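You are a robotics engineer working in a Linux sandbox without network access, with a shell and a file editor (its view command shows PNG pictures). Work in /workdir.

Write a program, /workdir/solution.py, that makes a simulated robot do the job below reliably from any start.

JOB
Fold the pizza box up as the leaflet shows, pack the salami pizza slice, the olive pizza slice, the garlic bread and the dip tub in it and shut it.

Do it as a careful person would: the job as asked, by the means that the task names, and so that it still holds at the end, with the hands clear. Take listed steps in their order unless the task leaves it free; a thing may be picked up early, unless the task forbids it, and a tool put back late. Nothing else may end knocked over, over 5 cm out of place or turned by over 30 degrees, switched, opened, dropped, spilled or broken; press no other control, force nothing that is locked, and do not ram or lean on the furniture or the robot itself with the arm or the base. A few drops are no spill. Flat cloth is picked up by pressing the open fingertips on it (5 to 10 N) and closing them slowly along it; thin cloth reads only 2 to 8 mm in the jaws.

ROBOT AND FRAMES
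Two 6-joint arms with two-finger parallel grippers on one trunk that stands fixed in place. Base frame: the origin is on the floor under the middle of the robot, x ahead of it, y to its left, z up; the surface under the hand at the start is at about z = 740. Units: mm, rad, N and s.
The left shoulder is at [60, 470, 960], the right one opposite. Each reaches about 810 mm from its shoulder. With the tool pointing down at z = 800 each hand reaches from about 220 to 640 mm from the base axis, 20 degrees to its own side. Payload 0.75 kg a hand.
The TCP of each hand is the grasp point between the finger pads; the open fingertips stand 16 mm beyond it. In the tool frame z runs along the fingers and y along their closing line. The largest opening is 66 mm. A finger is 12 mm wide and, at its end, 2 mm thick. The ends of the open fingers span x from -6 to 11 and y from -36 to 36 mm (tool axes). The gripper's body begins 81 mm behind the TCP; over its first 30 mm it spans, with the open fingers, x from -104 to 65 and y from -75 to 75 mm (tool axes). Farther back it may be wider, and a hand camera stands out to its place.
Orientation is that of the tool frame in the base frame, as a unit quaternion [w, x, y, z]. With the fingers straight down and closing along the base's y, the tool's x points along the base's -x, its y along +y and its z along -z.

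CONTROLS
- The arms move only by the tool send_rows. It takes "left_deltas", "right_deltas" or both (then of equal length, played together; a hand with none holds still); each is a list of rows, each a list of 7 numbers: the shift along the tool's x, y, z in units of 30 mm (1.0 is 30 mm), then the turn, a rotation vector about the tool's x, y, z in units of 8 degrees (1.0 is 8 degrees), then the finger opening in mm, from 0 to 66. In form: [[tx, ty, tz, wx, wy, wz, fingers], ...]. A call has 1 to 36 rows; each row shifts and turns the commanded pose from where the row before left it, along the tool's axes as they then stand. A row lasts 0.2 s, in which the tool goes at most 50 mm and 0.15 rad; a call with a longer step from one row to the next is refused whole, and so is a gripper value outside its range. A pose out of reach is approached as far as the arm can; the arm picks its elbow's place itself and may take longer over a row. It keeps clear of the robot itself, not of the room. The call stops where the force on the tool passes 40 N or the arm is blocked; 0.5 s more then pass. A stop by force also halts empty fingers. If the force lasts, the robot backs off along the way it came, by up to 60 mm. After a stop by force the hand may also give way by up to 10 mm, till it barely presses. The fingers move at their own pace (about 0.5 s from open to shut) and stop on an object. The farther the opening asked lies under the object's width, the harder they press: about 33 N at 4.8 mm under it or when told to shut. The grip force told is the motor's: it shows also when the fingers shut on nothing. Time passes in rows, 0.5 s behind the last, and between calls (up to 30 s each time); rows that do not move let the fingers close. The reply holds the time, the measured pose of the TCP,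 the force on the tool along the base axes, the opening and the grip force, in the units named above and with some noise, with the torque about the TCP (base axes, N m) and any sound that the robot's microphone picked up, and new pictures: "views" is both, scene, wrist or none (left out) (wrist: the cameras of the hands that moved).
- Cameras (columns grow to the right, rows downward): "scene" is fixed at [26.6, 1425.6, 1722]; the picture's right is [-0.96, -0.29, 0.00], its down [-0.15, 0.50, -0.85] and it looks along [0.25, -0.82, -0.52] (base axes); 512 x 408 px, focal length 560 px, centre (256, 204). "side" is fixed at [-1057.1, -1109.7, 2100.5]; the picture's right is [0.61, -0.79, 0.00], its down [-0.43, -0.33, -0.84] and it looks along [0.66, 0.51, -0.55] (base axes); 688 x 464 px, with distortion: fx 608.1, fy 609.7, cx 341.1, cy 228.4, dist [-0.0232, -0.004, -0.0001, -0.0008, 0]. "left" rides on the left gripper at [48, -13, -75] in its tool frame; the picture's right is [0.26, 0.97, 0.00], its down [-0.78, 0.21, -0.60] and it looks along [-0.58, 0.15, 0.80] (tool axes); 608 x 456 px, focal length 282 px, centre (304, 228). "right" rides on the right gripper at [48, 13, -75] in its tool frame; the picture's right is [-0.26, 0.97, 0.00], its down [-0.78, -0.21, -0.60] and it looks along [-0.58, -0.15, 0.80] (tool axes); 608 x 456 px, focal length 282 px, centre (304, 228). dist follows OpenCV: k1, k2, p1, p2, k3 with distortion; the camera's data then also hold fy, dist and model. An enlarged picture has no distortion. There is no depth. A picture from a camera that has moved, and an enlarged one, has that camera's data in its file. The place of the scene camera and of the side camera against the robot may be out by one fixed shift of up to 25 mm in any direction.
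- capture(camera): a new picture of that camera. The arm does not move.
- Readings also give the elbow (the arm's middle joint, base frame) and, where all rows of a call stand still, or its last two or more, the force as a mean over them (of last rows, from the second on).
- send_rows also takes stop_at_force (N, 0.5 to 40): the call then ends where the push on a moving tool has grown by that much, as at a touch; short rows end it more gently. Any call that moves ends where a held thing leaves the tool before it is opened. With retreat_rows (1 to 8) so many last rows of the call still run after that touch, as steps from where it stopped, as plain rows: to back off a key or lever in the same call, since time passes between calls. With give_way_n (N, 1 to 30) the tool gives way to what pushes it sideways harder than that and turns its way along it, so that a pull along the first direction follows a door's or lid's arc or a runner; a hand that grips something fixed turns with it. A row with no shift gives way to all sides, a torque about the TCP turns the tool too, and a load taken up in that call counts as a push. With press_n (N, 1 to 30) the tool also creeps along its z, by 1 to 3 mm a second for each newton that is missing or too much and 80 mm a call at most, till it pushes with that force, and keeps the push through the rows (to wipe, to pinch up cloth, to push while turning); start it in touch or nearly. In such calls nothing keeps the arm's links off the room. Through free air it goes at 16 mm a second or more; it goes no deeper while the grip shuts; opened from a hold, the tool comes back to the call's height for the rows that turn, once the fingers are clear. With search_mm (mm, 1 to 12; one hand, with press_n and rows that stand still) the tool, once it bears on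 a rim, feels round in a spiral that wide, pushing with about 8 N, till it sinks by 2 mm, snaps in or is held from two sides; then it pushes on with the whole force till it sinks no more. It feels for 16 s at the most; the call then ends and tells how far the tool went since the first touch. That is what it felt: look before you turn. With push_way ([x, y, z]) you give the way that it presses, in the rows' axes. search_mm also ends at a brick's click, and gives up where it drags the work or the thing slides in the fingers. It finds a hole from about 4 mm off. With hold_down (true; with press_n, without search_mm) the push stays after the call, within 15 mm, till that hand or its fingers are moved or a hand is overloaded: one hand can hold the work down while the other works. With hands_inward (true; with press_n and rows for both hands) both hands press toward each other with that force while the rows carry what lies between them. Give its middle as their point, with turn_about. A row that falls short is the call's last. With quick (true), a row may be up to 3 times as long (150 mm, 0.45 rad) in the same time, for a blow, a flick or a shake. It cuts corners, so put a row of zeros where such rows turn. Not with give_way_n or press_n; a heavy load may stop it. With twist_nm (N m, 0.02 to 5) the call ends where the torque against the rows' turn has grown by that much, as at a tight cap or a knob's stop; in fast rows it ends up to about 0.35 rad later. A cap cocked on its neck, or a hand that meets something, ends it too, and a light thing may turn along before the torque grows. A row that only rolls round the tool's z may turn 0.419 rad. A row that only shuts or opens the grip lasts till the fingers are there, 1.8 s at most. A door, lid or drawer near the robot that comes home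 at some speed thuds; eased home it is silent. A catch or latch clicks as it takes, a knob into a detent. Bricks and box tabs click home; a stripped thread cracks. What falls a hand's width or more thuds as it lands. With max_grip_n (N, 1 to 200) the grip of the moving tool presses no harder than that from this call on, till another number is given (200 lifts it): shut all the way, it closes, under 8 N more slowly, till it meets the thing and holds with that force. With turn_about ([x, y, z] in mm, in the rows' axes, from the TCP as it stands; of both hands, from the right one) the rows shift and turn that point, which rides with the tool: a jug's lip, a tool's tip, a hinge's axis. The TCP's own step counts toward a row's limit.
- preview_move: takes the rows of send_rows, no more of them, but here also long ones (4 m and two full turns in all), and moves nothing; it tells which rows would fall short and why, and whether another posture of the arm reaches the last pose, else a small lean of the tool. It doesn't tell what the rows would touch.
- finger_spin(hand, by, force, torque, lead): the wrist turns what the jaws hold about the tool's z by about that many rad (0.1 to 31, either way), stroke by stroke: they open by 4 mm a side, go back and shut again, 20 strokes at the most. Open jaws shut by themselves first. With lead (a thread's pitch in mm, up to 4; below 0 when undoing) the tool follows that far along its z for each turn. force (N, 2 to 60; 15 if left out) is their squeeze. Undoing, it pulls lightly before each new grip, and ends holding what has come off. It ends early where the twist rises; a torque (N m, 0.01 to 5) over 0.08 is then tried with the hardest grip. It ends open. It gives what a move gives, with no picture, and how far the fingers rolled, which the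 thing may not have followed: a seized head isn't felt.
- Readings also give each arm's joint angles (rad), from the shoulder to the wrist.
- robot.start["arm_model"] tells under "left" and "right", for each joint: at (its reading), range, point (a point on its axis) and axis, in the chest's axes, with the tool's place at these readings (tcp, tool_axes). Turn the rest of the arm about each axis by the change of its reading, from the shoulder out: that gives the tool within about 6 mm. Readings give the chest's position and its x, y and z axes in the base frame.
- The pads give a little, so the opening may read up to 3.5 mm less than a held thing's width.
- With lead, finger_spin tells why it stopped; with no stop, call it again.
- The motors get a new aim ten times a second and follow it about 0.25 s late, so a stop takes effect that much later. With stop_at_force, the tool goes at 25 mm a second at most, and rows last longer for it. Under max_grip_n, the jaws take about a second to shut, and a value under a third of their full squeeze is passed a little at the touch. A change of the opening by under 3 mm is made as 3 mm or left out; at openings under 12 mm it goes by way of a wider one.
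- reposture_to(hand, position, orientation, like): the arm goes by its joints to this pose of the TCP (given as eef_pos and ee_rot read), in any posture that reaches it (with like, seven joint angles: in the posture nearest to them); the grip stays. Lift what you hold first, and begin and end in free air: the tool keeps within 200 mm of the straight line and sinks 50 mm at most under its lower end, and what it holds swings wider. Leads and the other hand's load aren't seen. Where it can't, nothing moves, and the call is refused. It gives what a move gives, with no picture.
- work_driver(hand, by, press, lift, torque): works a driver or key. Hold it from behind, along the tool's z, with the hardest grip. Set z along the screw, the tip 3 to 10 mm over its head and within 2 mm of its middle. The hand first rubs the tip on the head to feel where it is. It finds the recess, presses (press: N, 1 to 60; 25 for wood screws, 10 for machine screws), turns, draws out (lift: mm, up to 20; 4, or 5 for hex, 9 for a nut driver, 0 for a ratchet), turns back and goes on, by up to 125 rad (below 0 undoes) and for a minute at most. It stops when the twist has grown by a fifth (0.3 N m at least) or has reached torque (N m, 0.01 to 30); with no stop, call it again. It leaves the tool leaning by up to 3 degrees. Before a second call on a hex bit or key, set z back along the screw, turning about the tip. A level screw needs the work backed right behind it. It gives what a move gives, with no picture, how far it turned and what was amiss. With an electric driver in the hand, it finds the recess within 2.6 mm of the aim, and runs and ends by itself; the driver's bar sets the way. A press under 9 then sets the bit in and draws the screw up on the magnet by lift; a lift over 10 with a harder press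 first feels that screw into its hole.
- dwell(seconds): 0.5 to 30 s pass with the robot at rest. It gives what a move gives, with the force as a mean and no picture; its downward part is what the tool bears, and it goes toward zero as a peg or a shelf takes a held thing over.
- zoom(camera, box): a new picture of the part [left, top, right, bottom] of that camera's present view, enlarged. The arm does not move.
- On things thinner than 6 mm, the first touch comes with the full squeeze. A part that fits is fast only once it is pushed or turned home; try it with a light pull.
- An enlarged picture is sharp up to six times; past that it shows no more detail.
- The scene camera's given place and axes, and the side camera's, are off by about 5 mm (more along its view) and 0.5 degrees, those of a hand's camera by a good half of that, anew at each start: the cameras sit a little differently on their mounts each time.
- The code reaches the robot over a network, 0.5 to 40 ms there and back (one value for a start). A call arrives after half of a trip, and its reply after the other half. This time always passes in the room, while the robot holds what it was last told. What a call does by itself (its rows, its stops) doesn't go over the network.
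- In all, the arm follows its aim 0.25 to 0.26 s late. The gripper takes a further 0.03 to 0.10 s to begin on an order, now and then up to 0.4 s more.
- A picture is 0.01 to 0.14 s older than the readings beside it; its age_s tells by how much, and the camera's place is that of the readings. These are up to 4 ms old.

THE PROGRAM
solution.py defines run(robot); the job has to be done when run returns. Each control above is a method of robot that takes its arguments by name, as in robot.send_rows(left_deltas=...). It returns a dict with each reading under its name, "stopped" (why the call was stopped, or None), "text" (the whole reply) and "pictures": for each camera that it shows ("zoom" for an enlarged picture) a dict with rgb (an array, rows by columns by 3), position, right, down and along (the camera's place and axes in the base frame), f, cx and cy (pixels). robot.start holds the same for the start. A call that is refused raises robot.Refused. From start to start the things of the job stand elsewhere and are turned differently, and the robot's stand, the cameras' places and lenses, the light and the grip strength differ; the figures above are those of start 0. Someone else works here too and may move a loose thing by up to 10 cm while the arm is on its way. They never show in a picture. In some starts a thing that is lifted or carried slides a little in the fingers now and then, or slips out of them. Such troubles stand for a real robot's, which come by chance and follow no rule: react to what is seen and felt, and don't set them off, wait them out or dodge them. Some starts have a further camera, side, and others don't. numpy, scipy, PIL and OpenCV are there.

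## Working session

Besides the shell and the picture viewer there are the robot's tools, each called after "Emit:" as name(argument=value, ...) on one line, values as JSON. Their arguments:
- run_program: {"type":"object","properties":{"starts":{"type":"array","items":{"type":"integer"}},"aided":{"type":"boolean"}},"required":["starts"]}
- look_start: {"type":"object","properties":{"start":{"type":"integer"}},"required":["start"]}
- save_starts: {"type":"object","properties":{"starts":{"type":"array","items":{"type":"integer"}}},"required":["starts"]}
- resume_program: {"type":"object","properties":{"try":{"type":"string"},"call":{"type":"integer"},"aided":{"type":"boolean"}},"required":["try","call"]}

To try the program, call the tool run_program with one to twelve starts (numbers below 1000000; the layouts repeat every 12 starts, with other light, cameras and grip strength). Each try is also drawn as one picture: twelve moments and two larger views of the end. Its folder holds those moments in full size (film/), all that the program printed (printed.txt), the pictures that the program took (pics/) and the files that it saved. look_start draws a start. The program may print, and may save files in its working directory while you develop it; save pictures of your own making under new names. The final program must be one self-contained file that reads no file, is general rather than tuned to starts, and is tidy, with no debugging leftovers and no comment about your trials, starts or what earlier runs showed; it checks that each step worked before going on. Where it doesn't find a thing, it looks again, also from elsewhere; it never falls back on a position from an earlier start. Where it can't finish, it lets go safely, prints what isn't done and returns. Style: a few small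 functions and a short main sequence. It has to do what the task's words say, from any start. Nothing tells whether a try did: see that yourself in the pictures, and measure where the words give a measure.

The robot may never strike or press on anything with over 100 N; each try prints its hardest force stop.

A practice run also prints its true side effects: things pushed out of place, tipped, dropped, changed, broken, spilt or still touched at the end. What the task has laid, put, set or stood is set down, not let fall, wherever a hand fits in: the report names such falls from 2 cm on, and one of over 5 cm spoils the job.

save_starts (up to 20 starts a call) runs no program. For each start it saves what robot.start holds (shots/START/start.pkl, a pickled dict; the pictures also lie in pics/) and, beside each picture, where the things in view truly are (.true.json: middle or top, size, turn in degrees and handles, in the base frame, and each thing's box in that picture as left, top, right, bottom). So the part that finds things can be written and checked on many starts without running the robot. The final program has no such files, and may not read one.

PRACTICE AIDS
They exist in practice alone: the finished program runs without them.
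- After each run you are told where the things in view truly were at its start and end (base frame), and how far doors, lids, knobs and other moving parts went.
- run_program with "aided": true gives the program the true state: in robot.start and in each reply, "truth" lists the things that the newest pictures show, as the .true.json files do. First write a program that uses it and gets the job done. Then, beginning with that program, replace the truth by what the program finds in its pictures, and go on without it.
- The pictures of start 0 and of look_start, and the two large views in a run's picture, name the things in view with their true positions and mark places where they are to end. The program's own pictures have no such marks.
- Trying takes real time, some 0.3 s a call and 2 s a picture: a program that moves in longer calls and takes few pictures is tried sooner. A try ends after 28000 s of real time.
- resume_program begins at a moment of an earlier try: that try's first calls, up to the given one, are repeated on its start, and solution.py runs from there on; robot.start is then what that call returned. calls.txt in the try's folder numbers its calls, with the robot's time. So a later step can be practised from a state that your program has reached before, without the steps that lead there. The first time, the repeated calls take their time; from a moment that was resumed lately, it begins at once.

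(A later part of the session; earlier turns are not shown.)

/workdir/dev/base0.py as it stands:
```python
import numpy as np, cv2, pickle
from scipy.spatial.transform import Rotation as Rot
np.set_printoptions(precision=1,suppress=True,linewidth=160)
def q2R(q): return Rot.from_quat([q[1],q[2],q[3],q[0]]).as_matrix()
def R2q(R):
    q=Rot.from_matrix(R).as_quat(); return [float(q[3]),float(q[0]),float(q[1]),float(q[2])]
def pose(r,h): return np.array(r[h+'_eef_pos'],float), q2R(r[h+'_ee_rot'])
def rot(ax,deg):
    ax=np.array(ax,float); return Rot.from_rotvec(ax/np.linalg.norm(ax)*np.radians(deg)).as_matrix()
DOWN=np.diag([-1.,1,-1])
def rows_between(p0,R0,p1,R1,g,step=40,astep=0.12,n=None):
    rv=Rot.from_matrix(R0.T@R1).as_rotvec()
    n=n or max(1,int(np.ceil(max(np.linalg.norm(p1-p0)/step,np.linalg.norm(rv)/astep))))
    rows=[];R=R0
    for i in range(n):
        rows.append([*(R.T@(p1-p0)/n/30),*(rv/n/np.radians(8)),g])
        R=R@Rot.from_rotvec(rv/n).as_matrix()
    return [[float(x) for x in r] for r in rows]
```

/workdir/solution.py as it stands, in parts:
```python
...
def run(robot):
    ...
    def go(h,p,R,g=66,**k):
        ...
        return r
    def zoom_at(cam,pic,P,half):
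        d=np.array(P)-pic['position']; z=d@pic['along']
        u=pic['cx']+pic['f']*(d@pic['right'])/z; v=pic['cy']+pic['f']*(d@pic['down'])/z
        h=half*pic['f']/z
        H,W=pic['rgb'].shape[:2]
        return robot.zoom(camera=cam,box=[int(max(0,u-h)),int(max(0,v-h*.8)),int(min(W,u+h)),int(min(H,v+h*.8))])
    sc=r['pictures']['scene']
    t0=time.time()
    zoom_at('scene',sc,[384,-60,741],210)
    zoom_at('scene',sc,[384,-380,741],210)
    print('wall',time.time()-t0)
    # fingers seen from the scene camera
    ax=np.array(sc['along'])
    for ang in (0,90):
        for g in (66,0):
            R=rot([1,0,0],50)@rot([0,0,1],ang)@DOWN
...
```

Emit:
run_program(starts=[1])

```text
start 1: the program ran to its end; ended at 12 s after 14 calls; force stops 0; side effects: none; picture: runs/004_start1/film.png
truly, at the start (base frame, mm): pizza box middle [384.0, -146.0, 741.0], turned 176.0 degrees; salami pizza slice middle [345.0, 281.0, 762.0], turned -5.0 degrees; pizza box inside top [384.0, -147.0, 743.0], turned 176.0 degrees; olive pizza slice middle [440.0, 286.0, 762.0], turned 170.0 degrees; garlic bread middle [530.0, 265.0, 761.0], turned -92.0 degrees; dip tub middle [607.0, 254.0, 763.0], turned -98.0 degrees; pizza box right front ear middle [272.0, -11.0, 741.0], turned to -0.0 degrees (shut 90.0, open 0.0); pizza box front wall middle [392.0, -20.0, 741.0], turned to -0.0 degrees (shut 90.0, open 0.0); pizza board middle [467.0, 273.0, 746.0], turned -98.0 degrees; pizza box wall top middle [394.0, 7.0, 741.0], turned to 0.0 degrees (shut 90.0, open 0.0); pizza box inner wall middle [396.0, 34.0, 741.0], turned to 0.0 degrees (shut 90.0, open 0.0); pizza box right side middle [264.0, -138.0, 741.0], turned to 0.0 degrees (shut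 90.0, open 0.0); pizza box left front ear middle [513.0, -26.0, 741.0], turned to -0.0 degrees (shut 90.0, open 0.0); pizza box right back ear middle [256.0, -263.0, 741.0], turned to 0.0 degrees (shut 90.0, open 0.0); pizza box left side middle [504.0, -154.0, 741.0], turned to 0.0 degrees (shut 90.0, open 0.0); pizza box back wall middle [376.0, -271.0, 741.0], turned to -0.0 degrees (shut 90.0, open 0.0)
truly, at the end (base frame, mm): pizza box middle [384.0, -146.0, 741.0], turned 176.0 degrees; salami pizza slice middle [345.0, 281.0, 762.0], turned -5.0 degrees; pizza box inside top [384.0, -147.0, 743.0], turned 176.0 degrees; olive pizza slice middle [440.0, 286.0, 762.0], turned 170.0 degrees; garlic bread middle [530.0, 265.0, 761.0], turned -92.0 degrees; dip tub middle [607.0, 254.0, 763.0], turned -98.0 degrees; pizza board middle [467.0, 273.0, 746.0], turned -98.0 degrees; pizza box back wall middle [376.0, -271.0, 741.0], turned to -0.0 degrees (shut 90.0, open 0.0); pizza box left lid wing middle [479.0, -402.0, 741.0], turned to 0.0 degrees (shut 90.0, open 0.0); pizza box lid middle [368.0, -391.0, 741.0], turned to 0.0 degrees (shut 90.0, open 0.0); pizza box left back ear middle [496.0, -278.0, 741.0], turned to 0.0 degrees (shut 90.0, open 0.0); pizza box inner wall middle [396.0, 34.0, 741.0], turned to 0.0 degrees (shut 90.0, open 0.0); pizza box wall top middle [394.0, 7.0, 741.0], turned to 0.0 degrees (shut 90.0, open 0.0); leaflet middle [702.0, -247.0, 873.0], turned -101.0 degrees; pizza box right lid wing middle [257.0, -388.0, 741.0], turned to 0.0 degrees (shut 90.0, open 0.0); pizza box lid flap middle [361.0, -507.0, 741.0], turned to 0.0 degrees (shut 90.0, open 0.0)
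truly, parts that move: pizza box right front ear turns from 90 (shut) to 0 (open) degrees: -0 at the start, -0 to -0 on the way, -0 at the end; pizza box front wall turns from 90 (shut) to 0 (open) degrees: -0 at the start, -0 to -0 on the way, -0 at the end; pizza box wall top turns from 90 (shut) to 0 (open) degrees: 0 at the start, 0 to 0 on the way, 0 at the end; pizza box inner wall turns from 90 (shut) to 0 (open) degrees: 0 at the start, 0 to 0 on the way, 0 at the end; pizza box right side turns from 90 (shut) to 0 (open) degrees: 0 at the start, 0 to 0 on the way, 0 at the end; pizza box left front ear turns from 90 (shut) to 0 (open) degrees: -0 at the start, -0 to -0 on the way, -0 at the end; pizza box right back ear turns from 90 (shut) to 0 (open) degrees: 0 at the start, 0 to 0 on the way, 0 at the end; pizza box left side turns from 90 (shut) to 0 (open) degrees: 0 at the start, 0 to 0 on the way, 0 at the end
wall 0.8188753128051758
right t 3.6 n 15 cmd [ 430. -330. 1100.] err [-3.5 -1.7 -0.8] rot [ 0.7 -0.  -0.3] F [-10.9, 1.7, -4.9] None
right t 4.4 n 1 cmd [ 430. -330. 1100.] err [-2.7 -2.  -0.4] rot [ 0.8 -0.  -0.3] F [-12.7, 2.4, -4.8] None
right t 5.5 n 1 cmd [ 430. -330. 1100.] err [-2.3 -2.2 -0.1] rot [ 0.9  0.  -0.1] F [-12.0, 2.8, -6.1] None
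right t 6.2 n 1 cmd [ 430. -330. 1100.] err [-2.2 -2.2  0. ] rot [ 0.9  0.  -0.1] F [-11.7, 1.9, -3.8] None
right t 9.6 n 14 cmd [ 430. -330. 1100.] err [-1.7 -2.9  1.4] rot [ 1.   0.4 -0.2] F [-9.4, 2.3, -2.6] None
right t 10.3 n 1 cmd [ 430. -330. 1100.] err [-1.7 -3.   1.5] rot [ 1.   0.1 -0.1] F [-5.8, 1.6, -1.1] None
right t 11.4 n 1 cmd [ 430. -330. 1100.] err [-1.5 -3.2  1.5] rot [ 1.1 -0.   0. ] F [-4.9, 1.6, -0.6] None
right t 12.2 n 1 cmd [ 430. -330. 1100.] err [-1.5 -3.3  1.5] rot [ 1.1 -0.   0. ] F [-4.3, 2.3, -0.8] None
```

```bash
cd /workdir; cat runs/004*/printed.txt | cut -c1-300; ls runs/004*/pics
```

```text
wall 0.8188753128051758
right t 3.6 n 15 cmd [ 430. -330. 1100.] err [-3.5 -1.7 -0.8] rot [ 0.7 -0.  -0.3] F [-10.9, 1.7, -4.9] None
right t 4.4 n 1 cmd [ 430. -330. 1100.] err [-2.7 -2.  -0.4] rot [ 0.8 -0.  -0.3] F [-12.7, 2.4, -4.8] None
right t 5.5 n 1 cmd [ 430. -330. 1100.] err [-2.3 -2.2 -0.1] rot [ 0.9  0.  -0.1] F [-12.0, 2.8, -6.1] None
right t 6.2 n 1 cmd [ 430. -330. 1100.] err [-2.2 -2.2  0. ] rot [ 0.9  0.  -0.1] F [-11.7, 1.9, -3.8] None
right t 9.6 n 14 cmd [ 430. -330. 1100.] err [-1.7 -2.9  1.4] rot [ 1.   0.4 -0.2] F [-9.4, 2.3, -2.6] None
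right t 10.3 n 1 cmd [ 430. -330. 1100.] err [-1.7 -3.   1.5] rot [ 1.   0.1 -0.1] F [-5.8, 1.6, -1.1] None
right t 11.4 n 1 cmd [ 430. -330. 1100.] err [-1.5 -3.2  1.5] rot [ 1.1 -0.   0. ] F [-4.9, 1.6, -0.6] None
right t 12.2 n 1 cmd [ 430. -330. 1100.] err [-1.5 -3.3  1.5] rot [ 1.1 -0.   0. ] F [-4.3, 2.3, -0.8] None
000_left.json
000_left.png
000_right.json
000_right.png
000_scene.json
000_scene.png
000_side.json
000_side.png
001_zoom.json
001_zoom.png
002_zoom.json
002_zoom.png
005_zoom.json
005_zoom.png
009_zoom.json
009_zoom.png
012_zoom.json
012_zoom.png
016_zoom.json
016_zoom.png
```

```bash
cd /workdir; cat > dev/mont.py <<'EOF'
import cv2,numpy as np,sys,glob,os
def mont(files,cols=3,w=608,out='/workdir/tmp/a.png',label=True):
    ims=[]
    for f in files:
        im=cv2.imread(f) if isinstance(f,str) else f
        h=int(w*0.78)
        s=min(w/im.shape[1],h/im.shape[0])
        im=cv2.resize(im,None,fx=s,fy=s,interpolation=cv2.INTER_AREA if s<1 else cv2.INTER_CUBIC)
        c=np.zeros((h,w,3),np.uint8); c[:im.shape[0],:im.shape[1]]=im[:h,:w]
        if label and isinstance(f,str): cv2.putText(c,os.path.basename(f)[:-4],(3,14),0,0.5,(0,255,255),1)
        ims.append(c)
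    while len(ims)%cols: ims.append(ims[0]*0)
    cv2.imwrite(out,np.vstack([np.hstack(ims[i:i+cols]) for i in range(0,len(ims),cols)]))
if __name__=='__main__':
    mont(sys.argv[3:],int(sys.argv[1]),int(sys.argv[2]))
EOF
python3 dev/mont.py 3 600 runs/004*/pics/*zoom.png
```

```text
(no output)
```

View /workdir/tmp/a.png

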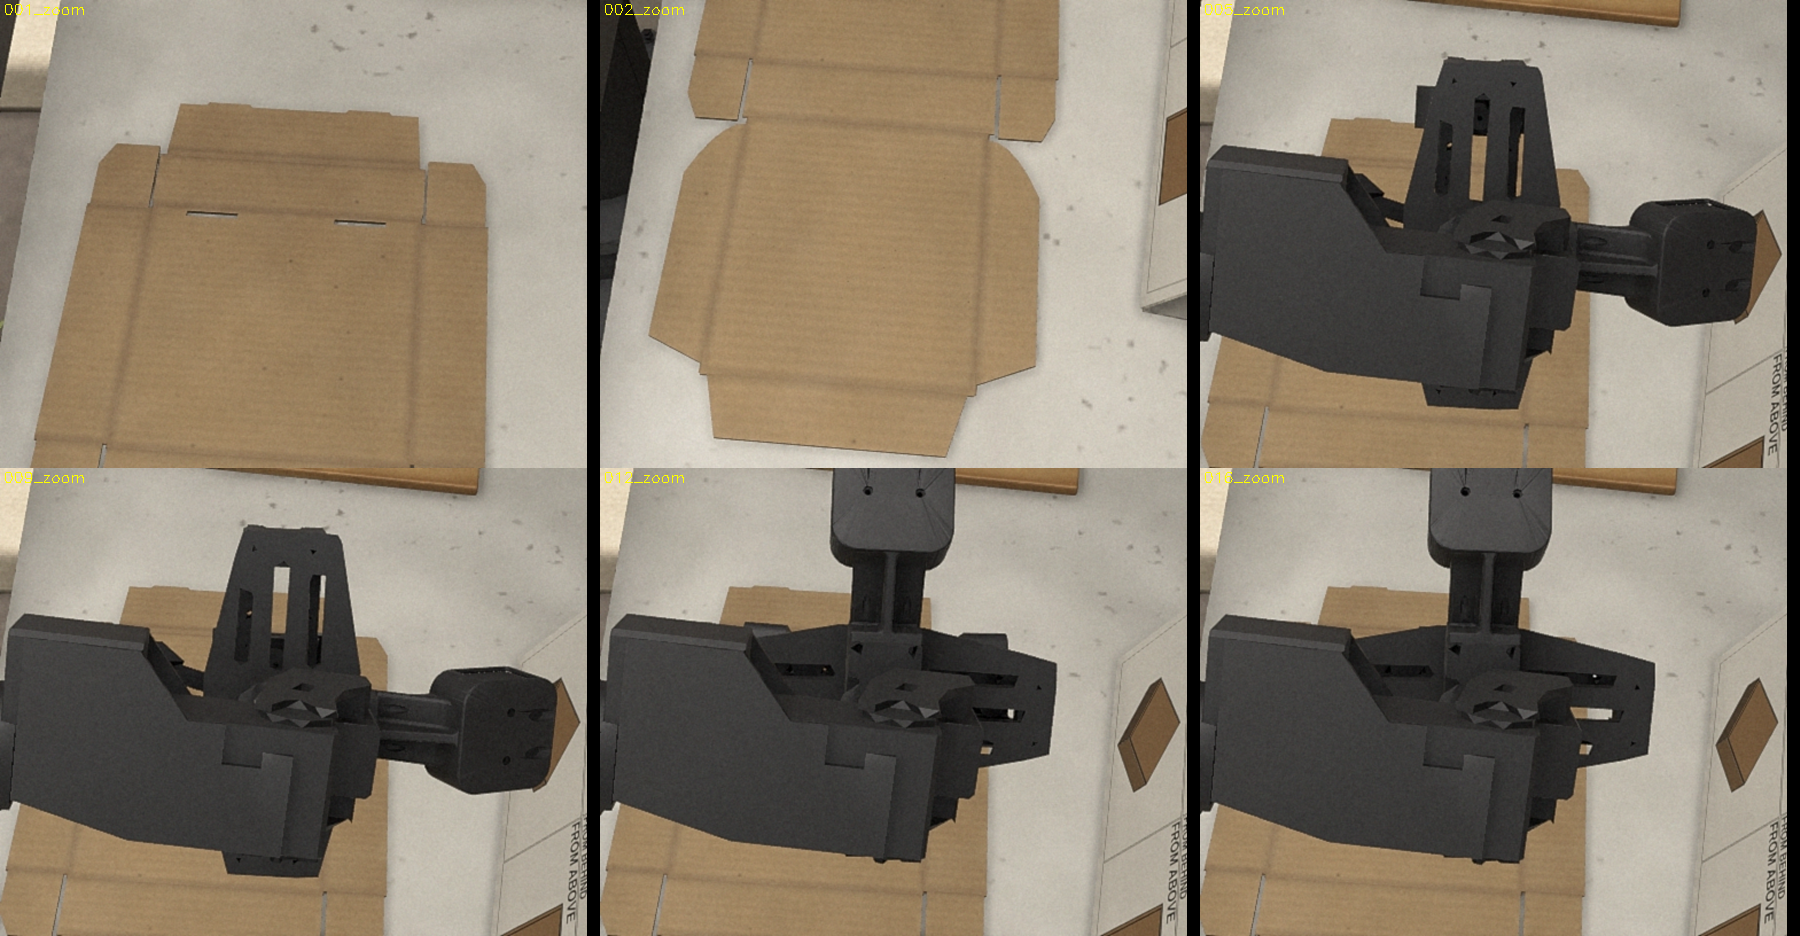

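```bash
cd /workdir; python3 - <<'EOF'
s=open('solution.py').read()
a=s.index("    t0=time.time()")
s=s[:a]+'''    for ang in (0,90,45):
        for g in (66,0):
            R=rot([1,0,0],-42)@rot([0,0,1],ang)@DOWN
            r=go('right',[400,-300,1090],R,g)
            r=go('right',[400,-300,1090],R,g)
            p,Rm=pose(r,'right')
            z=zoom_at('scene',sc,p-Rm[:,2]*60,120)
            pickle.dump((p,Rm,z['pictures']['zoom']),open(f'f_{ang}_{g}.pkl','wb'))
'''
open('solution.py','w').write(s)
import cv2,json,numpy as np
def load(f):
    c=json.load(open(f+'.json')); c={k:np.array(v) if isinstance(v,list) else v for k,v in c.items()}; c['rgb']=cv2.imread(f+'.png'); return c
a=np.radians(176.4)
ex=np.array([np.cos(a),np.sin(a),0]); ey=np.array([-np.sin(a),np.cos(a),0])
S=3
U,V=np.meshgrid(np.arange(-170*S,170*S)/S,np.arange(-230*S,410*S)/S,indexing='ij')
out=None
for n in ('001','002'):
    c=load(f'runs/004_start1/pics/{n}_zoom')
    P=np.array([384,-146,743.])+U[...,None]*ex+V[...,None]*ey-c['position']
    z=P@c['along']; x=c['cx']+c['f']*(P@c['right'])/z-.5; y=c['cy']+c['f']*(P@c['down'])/z-.5
    im=cv2.remap(c['rgb'],x.astype('f4'),y.astype('f4'),cv2.INTER_CUBIC)
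    if out is None: out=im
    else: out[V>70]=im[V>70]
for u in range(-150,151,50): cv2.line(out,(0,(u+170)*S),(20,(u+170)*S),(0,0,255),1)
for v in range(-200,401,50): cv2.line(out,((v+230)*S,0),((v+230)*S,20),(0,0,255),1)
cv2.imwrite('tmp/b.png',out)
EOF
```

```text
(no output)
```

Emit:
run_program(starts=[1])

```text
start 1: the program ran to its end; ended at 16 s after 18 calls; force stops 0; side effects: none; picture: runs/005_start1/film.png
truly, at the start (base frame, mm): pizza box middle [384.0, -146.0, 741.0], turned 176.0 degrees; salami pizza slice middle [345.0, 281.0, 762.0], turned -5.0 degrees; pizza box inside top [384.0, -147.0, 743.0], turned 176.0 degrees; olive pizza slice middle [440.0, 286.0, 762.0], turned 170.0 degrees; garlic bread middle [530.0, 265.0, 761.0], turned -92.0 degrees; dip tub middle [607.0, 254.0, 763.0], turned -98.0 degrees; pizza box right front ear middle [272.0, -11.0, 741.0], turned to -0.0 degrees (shut 90.0, open 0.0); pizza box front wall middle [392.0, -20.0, 741.0], turned to -0.0 degrees (shut 90.0, open 0.0); pizza board middle [467.0, 273.0, 746.0], turned -98.0 degrees; pizza box wall top middle [394.0, 7.0, 741.0], turned to 0.0 degrees (shut 90.0, open 0.0); pizza box inner wall middle [396.0, 34.0, 741.0], turned to 0.0 degrees (shut 90.0, open 0.0); pizza box right side middle [264.0, -138.0, 741.0], turned to 0.0 degrees (shut 90.0, open 0.0); pizza box left front ear middle [513.0, -26.0, 741.0], turned to -0.0 degrees (shut 90.0, open 0.0); pizza box right back ear middle [256.0, -263.0, 741.0], turned to 0.0 degrees (shut 90.0, open 0.0); pizza box left side middle [504.0, -154.0, 741.0], turned to 0.0 degrees (shut 90.0, open 0.0); pizza box back wall middle [376.0, -271.0, 741.0], turned to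 -0.0 degrees (shut 90.0, open 0.0)
truly, at the end (base frame, mm): pizza box middle [384.0, -146.0, 741.0], turned 176.0 degrees; salami pizza slice middle [345.0, 281.0, 762.0], turned -5.0 degrees; pizza box inside top [384.0, -147.0, 743.0], turned 176.0 degrees; olive pizza slice middle [440.0, 286.0, 762.0], turned 170.0 degrees; garlic bread middle [530.0, 265.0, 761.0], turned -92.0 degrees; dip tub middle [607.0, 254.0, 763.0], turned -98.0 degrees; pizza board middle [467.0, 273.0, 746.0], turned -98.0 degrees; pizza box back wall middle [376.0, -271.0, 741.0], turned to -0.0 degrees (shut 90.0, open 0.0); pizza box lid middle [368.0, -391.0, 741.0], turned to 0.0 degrees (shut 90.0, open 0.0); pizza box left back ear middle [496.0, -278.0, 741.0], turned to 0.0 degrees (shut 90.0, open 0.0); pizza box left lid wing middle [479.0, -402.0, 741.0], turned to 0.0 degrees (shut 90.0, open 0.0); pizza box right back ear middle [256.0, -263.0, 741.0], turned to 0.0 degrees (shut 90.0, open 0.0); pizza box inner wall middle [396.0, 34.0, 741.0], turned to 0.0 degrees (shut 90.0, open 0.0); pizza box right lid wing middle [257.0, -388.0, 741.0], turned to 0.0 degrees (shut 90.0, open 0.0); pizza box left side middle [504.0, -154.0, 741.0], turned to 0.0 degrees (shut 90.0, open 0.0); pizza box wall top middle [394.0, 7.0, 741.0], turned to 0.0 degrees (shut 90.0, open 0.0)
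truly, parts that move: pizza box right front ear turns from 90 (shut) to 0 (open) degrees: -0 at the start, -0 to -0 on the way, -0 at the end; pizza box front wall turns from 90 (shut) to 0 (open) degrees: -0 at the start, -0 to -0 on the way, -0 at the end; pizza box wall top turns from 90 (shut) to 0 (open) degrees: 0 at the start, 0 to 0 on the way, 0 at the end; pizza box inner wall turns from 90 (shut) to 0 (open) degrees: 0 at the start, 0 to 0 on the way, 0 at the end; pizza box right side turns from 90 (shut) to 0 (open) degrees: 0 at the start, 0 to 0 on the way, 0 at the end; pizza box left front ear turns from 90 (shut) to 0 (open) degrees: -0 at the start, -0 to -0 on the way, -0 at the end; pizza box right back ear turns from 90 (shut) to 0 (open) degrees: 0 at the start, 0 to 0 on the way, 0 at the end; pizza box left side turns from 90 (shut) to 0 (open) degrees: 0 at the start, 0 to 0 on the way, 0 at the end
right t 3.4 n 14 cmd [ 400. -300. 1090.] err [ 1.8  4.2 -9.9] rot [ 0.4  1.2 -0.1] F [13.7, 11.8, 2.2] None
right t 4.1 n 1 cmd [ 400. -300. 1090.] err [ 0.8  2.2 -9.1] rot [ 0.   1.2 -0.1] F [12.0, 11.4, 3.9] None
right t 5.3 n 1 cmd [ 400. -300. 1090.] err [ 0.9  1.9 -8.9] rot [ 0.   1.2 -0.1] F [9.7, 9.9, 2.7] None
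right t 6.0 n 1 cmd [ 400. -300. 1090.] err [ 0.9  1.8 -8.8] rot [ 0.2  1.2 -0.1] F [9.9, 10.5, 2.5] None
right t 9.3 n 14 cmd [ 400. -300. 1090.] err [ 0.8  1.  -8.1] rot [ 0.2  1.2 -0.2] F [4.6, 4.6, -2.2] None
right t 10.1 n 1 cmd [ 400. -300. 1090.] err [ 0.8  1.  -8. ] rot [ 0.2  1.2 -0.2] F [3.9, 5.0, -1.7] None
right t 11.2 n 1 cmd [ 400. -300. 1090.] err [ 1.1  0.6 -7.5] rot [ 0.   1.1 -0.2] F [9.5, 8.3, 2.4] None
right t 11.9 n 1 cmd [ 400. -300. 1090.] err [ 1.1  0.6 -7.4] rot [ 0.   1.1 -0.2] F [8.2, 8.3, 1.9] None
right t 13.9 n 7 cmd [ 400. -300. 1090.] err [ 1.3  0.1 -7. ] rot [0.  1.3 0.3] F [6.3, 6.9, 0.1] None
right t 14.6 n 1 cmd [ 400. -300. 1090.] err [ 1.4  0.1 -6.8] rot [-0.1  1.2  0. ] F [5.9, 4.7, -0.7] None
right t 15.8 n 1 cmd [ 400. -300. 1090.] err [ 1.5  0.1 -6.7] rot [0.1 1.1 0.1] F [8.5, 7.9, 3.0] None
right t 16.5 n 1 cmd [ 400. -300. 1090.] err [ 1.5  0.1 -6.7] rot [0.1 1.1 0.1] F [8.4, 7.1, 2.3] None
```

```bash
cd /workdir; python3 dev/mont.py 3 600 runs/005*/pics/*zoom.png
```

```text
(no output)
```

View /workdir/tmp/a.png

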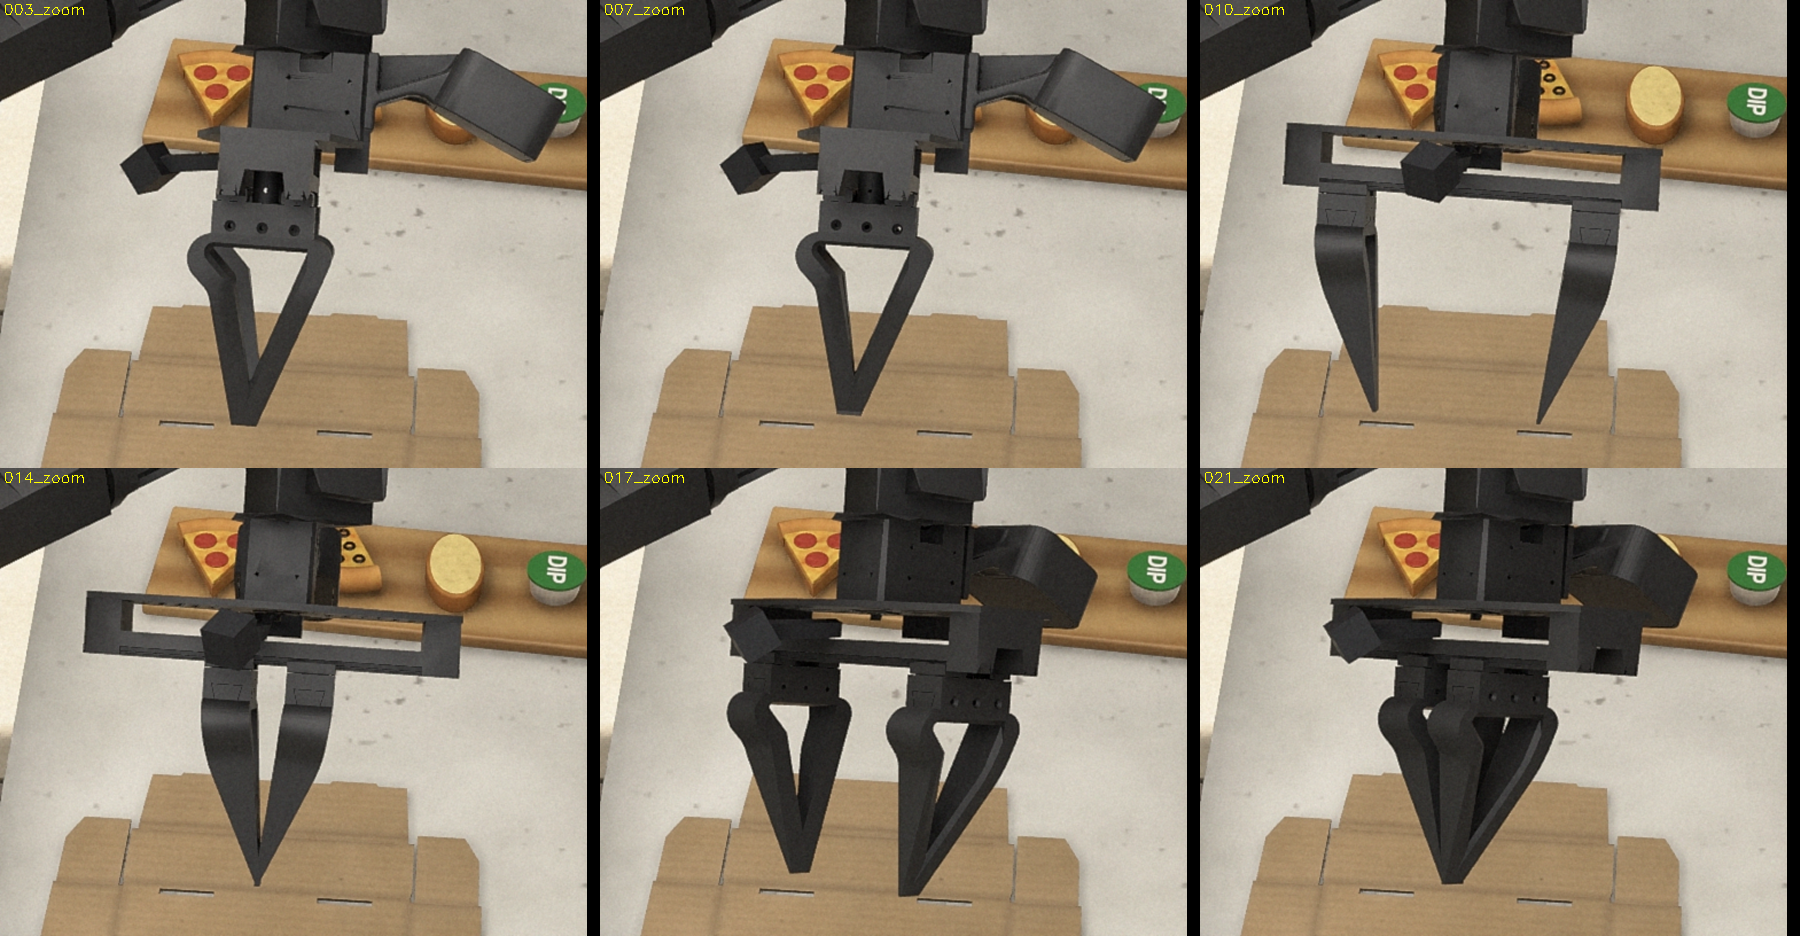

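View /workdir/tmp/b.png

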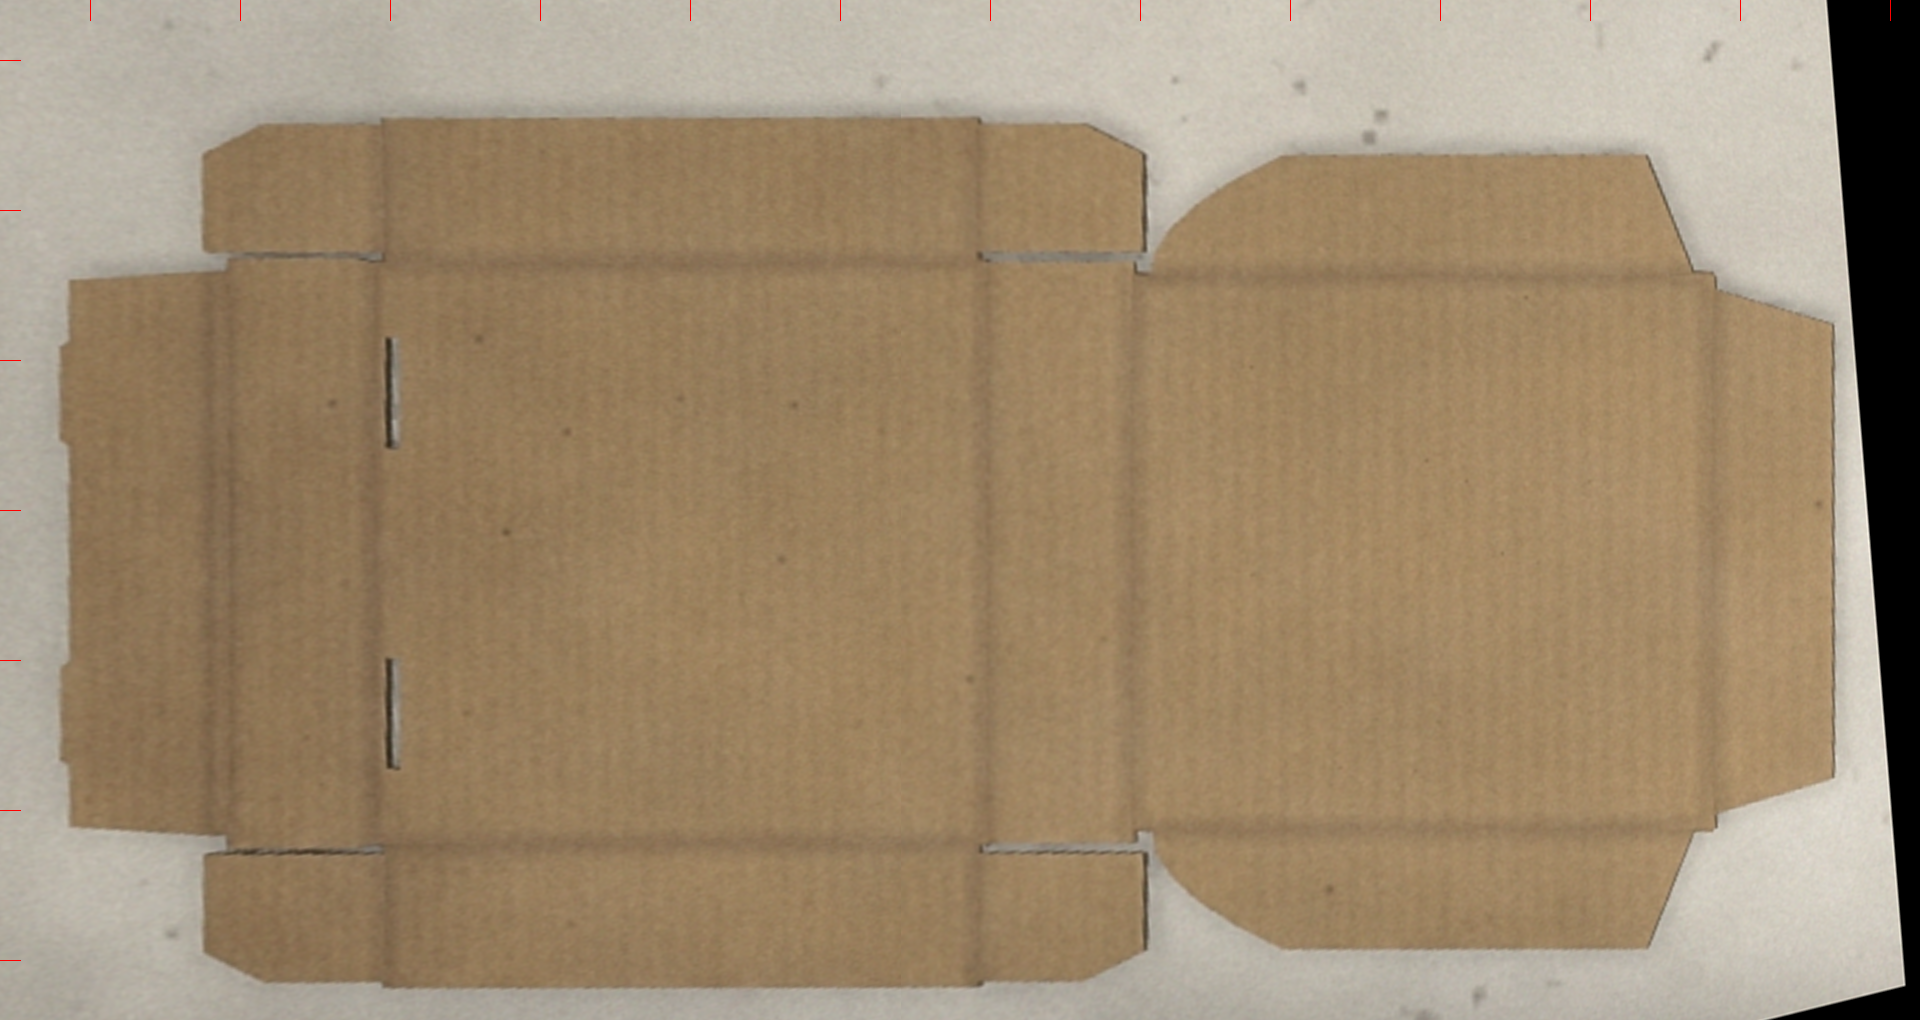

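```bash
cd /workdir; cat > dev/kin.py <<'EOF'
import numpy as np
from scipy.spatial.transform import Rotation as Rot
def rotvec(v): return Rot.from_rotvec(v).as_matrix()
def logrot(R): return Rot.from_matrix(R).as_rotvec()
def frame(R=np.eye(3),p=(0,0,0)):
    T=np.eye(4); T[:3,:3]=R; T[:3,3]=p; return T
def turn(axis,deg,point=(0,0,0)):
    R=rotvec(np.radians(deg)*np.array(axis,float)/np.linalg.norm(axis)); return frame(R,np.array(point)-R@np.array(point,float))
def reading(r,h):
    w,x,y,z=r[h+'_ee_rot']; return frame(Rot.from_quat([x,y,z,w]).as_matrix(),r[h+'_eef_pos'])
J6=[0,1,3,4,5,6]
class Kin:
    def __init__(s,start,h):
        m=start['arm_model'][h]; c=np.array([0,0,960.])
        s.at=np.array(m['at'])[J6]; s.range=np.array(m['range'])[J6]
        s.point=np.array(m['point'])[J6]+c; ax=np.array(m['axis'])[J6]; s.axis=ax/np.linalg.norm(ax,axis=1)[:,None]
        s.home=frame(Rot.from_matrix(np.array(m['tool_axes']).T).as_matrix(),np.array(m['tcp'])+c)
    def fk(s,q,jac=False):
        T=np.eye(4); P=[];A=[]
        Rs=rotvec(s.axis*(q-s.at)[:,None])
        for R,p,a in zip(Rs,s.point,s.axis):
            P.append(T[:3,:3]@p+T[:3,3]); A.append(T[:3,:3]@a)
            T=T@frame(R,p-R@p)
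        T=T@s.home
        if not jac: return T
        A=np.array(A); return T,np.vstack([np.cross(A,T[:3,3]-np.array(P)).T,A.T])
    def ik(s,T,q):
        q=np.array(q,float)
        for _ in range(40):
            F,J=s.fk(q,True); J=J.copy(); J[3:]*=200
            e=np.r_[T[:3,3]-F[:3,3],200*logrot(T[:3,:3]@F[:3,:3].T)]
            if np.linalg.norm(e)<.02: break
            d=np.linalg.solve(J.T@J+4*np.eye(6),J.T@e)
            q=np.clip(q+d*min(1,.4/np.abs(d).max()),s.range[:,0],s.range[:,1])
        return q,np.linalg.norm(e)
EOF
cat > solution.py <<'EOF'
import sys,time; sys.path.insert(0,'/workdir/dev')
from base0 import *
from kin import *
def run(robot):
    r=robot.start
    K={h:Kin(r,h) for h in ('left','right')}
    cmd={h:pose(r,h) for h in ('left','right')}
    log=[r]
    def go(h,p,R,g=0,n=None,**k):
        p=np.array(p,float)
        for _ in range(3):
            rows=rows_between(*cmd[h],p,R,g,step=20,astep=0.08,n=n)
            r=robot.send_rows(**{h+'_deltas':rows},**k)
            cmd[h]=(p,R)
            r['cmd']=(h,p,R); log.append(r)
            if not r['stopped']: break
            print(r['stopped'])
            cmd[h]=pose(r,h)
        return r
    box=[t for t in r['truth'] if t['name']=='pizza box'][0]; c=np.array(box['centre'])
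    rng=np.random.default_rng(0)
    t0=time.time()
    for h,sg in (('right',-1),('left',1)):
        for i in range(22):
            if h=='right':
                p=c+[rng.uniform(-60,60),rng.uniform(-250,30),rng.uniform(90,220)]
                R=rot([1,0,0],rng.uniform(-5,30))@rot([0,1,0],rng.uniform(-25,15))@rot([0,0,1],rng.uniform(-60,100))@DOWN
            else:
                p=c+[rng.uniform(-60,60),rng.uniform(60,200),rng.uniform(90,220)]
                R=rot([1,0,0],-rng.uniform(15,45))@rot([0,1,0],rng.uniform(-25,15))@rot([0,0,1],rng.uniform(-100,60))@DOWN
            q,e=K[h].ik(frame(R,p),np.array(r[h+'_joint angles'])[J6])
            if e>.1 or q[2]<.5: continue
            r=go(h,p,R,views='wrist',g=66*(i%2))
            for j in range(2):
                r=go(h,p+rng.normal(size=3)*[8,8,8],R,n=3,g=66*(i%2))
        if h=='right': go(h,[330,-450,1000],DOWN)
    print('wall',time.time()-t0,len(log))
    pickle.dump(log,open('log.pkl','wb'))
EOF
```

```text
(no output)
```

Emit:
run_program(starts=[1,2,7], aided=true)

```text
start 1: the program ran to its end; ended at 246 s after 127 calls; force stops 0; side effects: none; picture: runs/006_start1/film.png
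truly, at the start (base frame, mm): pizza box middle [384.0, -146.0, 741.0], turned 176.0 degrees; salami pizza slice middle [345.0, 281.0, 762.0], turned -5.0 degrees; pizza box inside top [384.0, -147.0, 743.0], turned 176.0 degrees; olive pizza slice middle [440.0, 286.0, 762.0], turned 170.0 degrees; garlic bread middle [530.0, 265.0, 761.0], turned -92.0 degrees; dip tub middle [607.0, 254.0, 763.0], turned -98.0 degrees; pizza box right front ear middle [272.0, -11.0, 741.0], turned to -0.0 degrees (shut 90.0, open 0.0); pizza box front wall middle [392.0, -20.0, 741.0], turned to -0.0 degrees (shut 90.0, open 0.0); pizza board middle [467.0, 273.0, 746.0], turned -98.0 degrees; pizza box wall top middle [394.0, 7.0, 741.0], turned to 0.0 degrees (shut 90.0, open 0.0); pizza box inner wall middle [396.0, 34.0, 741.0], turned to 0.0 degrees (shut 90.0, open 0.0); pizza box right side middle [264.0, -138.0, 741.0], turned to 0.0 degrees (shut 90.0, open 0.0); pizza box left front ear middle [513.0, -26.0, 741.0], turned to -0.0 degrees (shut 90.0, open 0.0); pizza box right back ear middle [256.0, -263.0, 741.0], turned to 0.0 degrees (shut 90.0, open 0.0); pizza box left side middle [504.0, -154.0, 741.0], turned to 0.0 degrees (shut 90.0, open 0.0); pizza box back wall middle [376.0, -271.0, 741.0], turned to -0.0 degrees (shut 90.0, open 0.0)
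truly, at the end (base frame, mm): pizza box middle [384.0, -146.0, 741.0], turned 176.0 degrees; salami pizza slice middle [345.0, 281.0, 762.0], turned -5.0 degrees; pizza box inside top [384.0, -147.0, 743.0], turned 176.0 degrees; olive pizza slice middle [440.0, 286.0, 762.0], turned 170.0 degrees; garlic bread middle [530.0, 265.0, 761.0], turned -92.0 degrees; dip tub middle [607.0, 254.0, 763.0], turned -98.0 degrees; pizza box wall top middle [394.0, 7.0, 741.0], turned to 0.0 degrees (shut 90.0, open 0.0); pizza box inner wall middle [396.0, 34.0, 741.0], turned to 0.0 degrees (shut 90.0, open 0.0); pizza box front wall middle [392.0, -20.0, 741.0], turned to -0.0 degrees (shut 90.0, open 0.0); pizza box left front ear middle [513.0, -26.0, 741.0], turned to -0.0 degrees (shut 90.0, open 0.0); pizza box right front ear middle [272.0, -11.0, 741.0], turned to -0.0 degrees (shut 90.0, open 0.0); pizza box left side middle [504.0, -154.0, 741.0], turned to 0.0 degrees (shut 90.0, open 0.0); pizza box lid flap middle [361.0, -507.0, 741.0], turned to 0.0 degrees (shut 90.0, open 0.0); pizza box lid middle [368.0, -391.0, 741.0], turned to 0.0 degrees (shut 90.0, open 0.0); pizza box right lid wing middle [257.0, -388.0, 741.0], turned to 0.0 degrees (shut 90.0, open 0.0); pizza box right side middle [264.0, -138.0, 741.0], turned to 0.0 degrees (shut 90.0, open 0.0)
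truly, parts that move: pizza box right front ear turns from 90 (shut) to 0 (open) degrees: -0 at the start, -0 to -0 on the way, -0 at the end; pizza box front wall turns from 90 (shut) to 0 (open) degrees: -0 at the start, -0 to -0 on the way, -0 at the end; pizza box wall top turns from 90 (shut) to 0 (open) degrees: 0 at the start, 0 to 0 on the way, 0 at the end; pizza box inner wall turns from 90 (shut) to 0 (open) degrees: 0 at the start, 0 to 0 on the way, 0 at the end; pizza box right side turns from 90 (shut) to 0 (open) degrees: 0 at the start, 0 to 0 on the way, 0 at the end; pizza box left front ear turns from 90 (shut) to 0 (open) degrees: -0 at the start, -0 to -0 on the way, -0 at the end; pizza box right back ear turns from 90 (shut) to 0 (open) degrees: 0 at the start, 0 to 0 on the way, 0 at the end; pizza box left side turns from 90 (shut) to 0 (open) degrees: 0 at the start, 0 to 0 on the way, 0 at the end
wall 163.7542974948883 128

start 2: the program ran to its end; ended at 266 s after 133 calls; force stops 0; side effects: none; picture: runs/006_start2/film.png
truly, at the start (base frame, mm): pizza box middle [397.0, -72.0, 741.0], turned 158.0 degrees; salami pizza slice middle [540.0, 340.0, 762.0], turned -154.0 degrees; pizza box inside top [396.0, -73.0, 743.0], turned 158.0 degrees; olive pizza slice middle [461.0, 286.0, 762.0], turned 21.0 degrees; garlic bread middle [373.0, 259.0, 761.0], turned 119.0 degrees; dip tub middle [301.0, 228.0, 763.0], turned 113.0 degrees; pizza box right side middle [285.0, -26.0, 741.0], turned to 0.0 degrees (shut 90.0, open 0.0); pizza box right front ear middle [334.0, 92.0, 741.0], turned to -0.0 degrees (shut 90.0, open 0.0); pizza box right back ear middle [238.0, -142.0, 741.0], turned to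 0.0 degrees (shut 90.0, open 0.0); pizza box front wall middle [445.0, 44.0, 741.0], turned to -0.0 degrees (shut 90.0, open 0.0); pizza box wall top middle [455.0, 70.0, 741.0], turned to 0.0 degrees (shut 90.0, open 0.0); pizza box inner wall middle [466.0, 95.0, 741.0], turned to 0.0 degrees (shut 90.0, open 0.0); pizza box back wall middle [349.0, -188.0, 741.0], turned to -0.0 degrees (shut 90.0, open 0.0); pizza box left side middle [508.0, -118.0, 741.0], turned to 0.0 degrees (shut 90.0, open 0.0); pizza box left front ear middle [557.0, 0.0, 741.0], turned to -0.0 degrees (shut 90.0, open 0.0); pizza box right lid wing middle [199.0, -260.0, 741.0], turned to 0.0 degrees (shut 90.0, open 0.0)
truly, at the end (base frame, mm): pizza box middle [397.0, -72.0, 741.0], turned 158.0 degrees; salami pizza slice middle [540.0, 340.0, 762.0], turned -154.0 degrees; pizza box inside top [396.0, -73.0, 743.0], turned 158.0 degrees; olive pizza slice middle [461.0, 286.0, 762.0], turned 21.0 degrees; garlic bread middle [373.0, 259.0, 761.0], turned 119.0 degrees; dip tub middle [301.0, 228.0, 763.0], turned 113.0 degrees; pizza box front wall middle [445.0, 44.0, 741.0], turned to -0.0 degrees (shut 90.0, open 0.0); pizza box wall top middle [455.0, 70.0, 741.0], turned to 0.0 degrees (shut 90.0, open 0.0); pizza box right front ear middle [334.0, 92.0, 741.0], turned to -0.0 degrees (shut 90.0, open 0.0); pizza box inner wall middle [466.0, 95.0, 741.0], turned to 0.0 degrees (shut 90.0, open 0.0); pizza box right side middle [285.0, -26.0, 741.0], turned to 0.0 degrees (shut 90.0, open 0.0); pizza box left front ear middle [557.0, 0.0, 741.0], turned to -0.0 degrees (shut 90.0, open 0.0); pizza box left side middle [508.0, -118.0, 741.0], turned to 0.0 degrees (shut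 90.0, open 0.0); pizza box back wall middle [349.0, -188.0, 741.0], turned to -0.0 degrees (shut 90.0, open 0.0); pizza box right back ear middle [238.0, -142.0, 741.0], turned to 0.0 degrees (shut 90.0, open 0.0); pizza box lid flap middle [259.0, -407.0, 741.0], turned to 0.0 degrees (shut 90.0, open 0.0)
truly, parts that move: pizza box right side turns from 90 (shut) to 0 (open) degrees: 0 at the start, 0 to 0 on the way, 0 at the end; pizza box right front ear turns from 90 (shut) to 0 (open) degrees: -0 at the start, -0 to -0 on the way, -0 at the end; pizza box right back ear turns from 90 (shut) to 0 (open) degrees: 0 at the start, 0 to 0 on the way, 0 at the end; pizza box front wall turns from 90 (shut) to 0 (open) degrees: -0 at the start, -0 to -0 on the way, -0 at the end; pizza box wall top turns from 90 (shut) to 0 (open) degrees: 0 at the start, 0 to 0 on the way, 0 at the end; pizza box inner wall turns from 90 (shut) to 0 (open) degrees: 0 at the start, 0 to 0 on the way, 0 at the end; pizza box back wall turns from 90 (shut) to 0 (open) degrees: -0 at the start, -0 to -0 on the way, -0 at the end; pizza box left side turns from 90 (shut) to 0 (open) degrees: 0 at the start, 0 to 0 on the way, 0 at the end
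wall 179.33887028694153 134

start 7: the program ran to its end; ended at 264 s after 133 calls; force stops 0; side effects: none; picture: runs/006_start7/film.png
truly, at the start (base frame, mm): pizza box middle [350.0, -73.0, 741.0], turned 171.0 degrees; salami pizza slice middle [418.0, 274.0, 762.0], turned -13.0 degrees; pizza box inside top [350.0, -74.0, 743.0], turned 171.0 degrees; olive pizza slice middle [513.0, 265.0, 762.0], turned 162.0 degrees; garlic bread middle [598.0, 231.0, 761.0], turned -100.0 degrees; dip tub middle [673.0, 209.0, 763.0], turned -106.0 degrees; pizza box right side middle [231.0, -54.0, 741.0], turned to 0.0 degrees (shut 90.0, open 0.0); pizza box back wall middle [331.0, -197.0, 741.0], turned to -0.0 degrees (shut 90.0, open 0.0); pizza box left side middle [469.0, -91.0, 741.0], turned to 0.0 degrees (shut 90.0, open 0.0); pizza board middle [538.0, 249.0, 746.0], turned -106.0 degrees; pizza box front wall middle [369.0, 52.0, 741.0], turned to -0.0 degrees (shut 90.0, open 0.0); pizza box wall top middle [373.0, 79.0, 741.0], turned to -0.0 degrees (shut 90.0, open 0.0); pizza box right back ear middle [212.0, -178.0, 741.0], turned to 0.0 degrees (shut 90.0, open 0.0); pizza box left back ear middle [450.0, -215.0, 741.0], turned to 0.0 degrees (shut 90.0, open 0.0); pizza box right front ear middle [250.0, 72.0, 741.0], turned to -0.0 degrees (shut 90.0, open 0.0); pizza box left front ear middle [488.0, 35.0, 741.0], turned to -0.0 degrees (shut 90.0, open 0.0)
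truly, at the end (base frame, mm): pizza box middle [350.0, -73.0, 741.0], turned 171.0 degrees; salami pizza slice middle [418.0, 274.0, 762.0], turned -13.0 degrees; pizza box inside top [350.0, -74.0, 743.0], turned 171.0 degrees; olive pizza slice middle [513.0, 265.0, 762.0], turned 162.0 degrees; garlic bread middle [598.0, 231.0, 761.0], turned -100.0 degrees; dip tub middle [673.0, 209.0, 763.0], turned -106.0 degrees; pizza box front wall middle [369.0, 52.0, 741.0], turned to -0.0 degrees (shut 90.0, open 0.0); pizza box wall top middle [373.0, 79.0, 741.0], turned to -0.0 degrees (shut 90.0, open 0.0); pizza box inner wall middle [377.0, 105.0, 741.0], turned to 0.0 degrees (shut 90.0, open 0.0); pizza box right front ear middle [250.0, 72.0, 741.0], turned to -0.0 degrees (shut 90.0, open 0.0); pizza box right side middle [231.0, -54.0, 741.0], turned to 0.0 degrees (shut 90.0, open 0.0); pizza box left front ear middle [488.0, 35.0, 741.0], turned to -0.0 degrees (shut 90.0, open 0.0); pizza box left side middle [469.0, -91.0, 741.0], turned to 0.0 degrees (shut 90.0, open 0.0); pizza box back wall middle [331.0, -197.0, 741.0], turned to -0.0 degrees (shut 90.0, open 0.0); pizza box right back ear middle [212.0, -178.0, 741.0], turned to 0.0 degrees (shut 90.0, open 0.0); pizza box lid flap middle [295.0, -431.0, 741.0], turned to 0.0 degrees (shut 90.0, open 0.0)
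truly, parts that move: pizza box right side turns from 90 (shut) to 0 (open) degrees: 0 at the start, 0 to 0 on the way, 0 at the end; pizza box back wall turns from 90 (shut) to 0 (open) degrees: -0 at the start, -0 to -0 on the way, -0 at the end; pizza box left side turns from 90 (shut) to 0 (open) degrees: 0 at the start, 0 to 0 on the way, 0 at the end; pizza box front wall turns from 90 (shut) to 0 (open) degrees: -0 at the start, -0 to -0 on the way, -0 at the end; pizza box wall top turns from 90 (shut) to 0 (open) degrees: -0 at the start, -0 to -0 on the way, -0 at the end; pizza box right back ear turns from 90 (shut) to 0 (open) degrees: 0 at the start, 0 to 0 on the way, 0 at the end; pizza box left back ear turns from 90 (shut) to 0 (open) degrees: 0 at the start, 0 to 0 on the way, 0 at the end; pizza box right front ear turns from 90 (shut) to 0 (open) degrees: -0 at the start, -0 to -0 on the way, -0 at the end
wall 179.75249099731445 134
```

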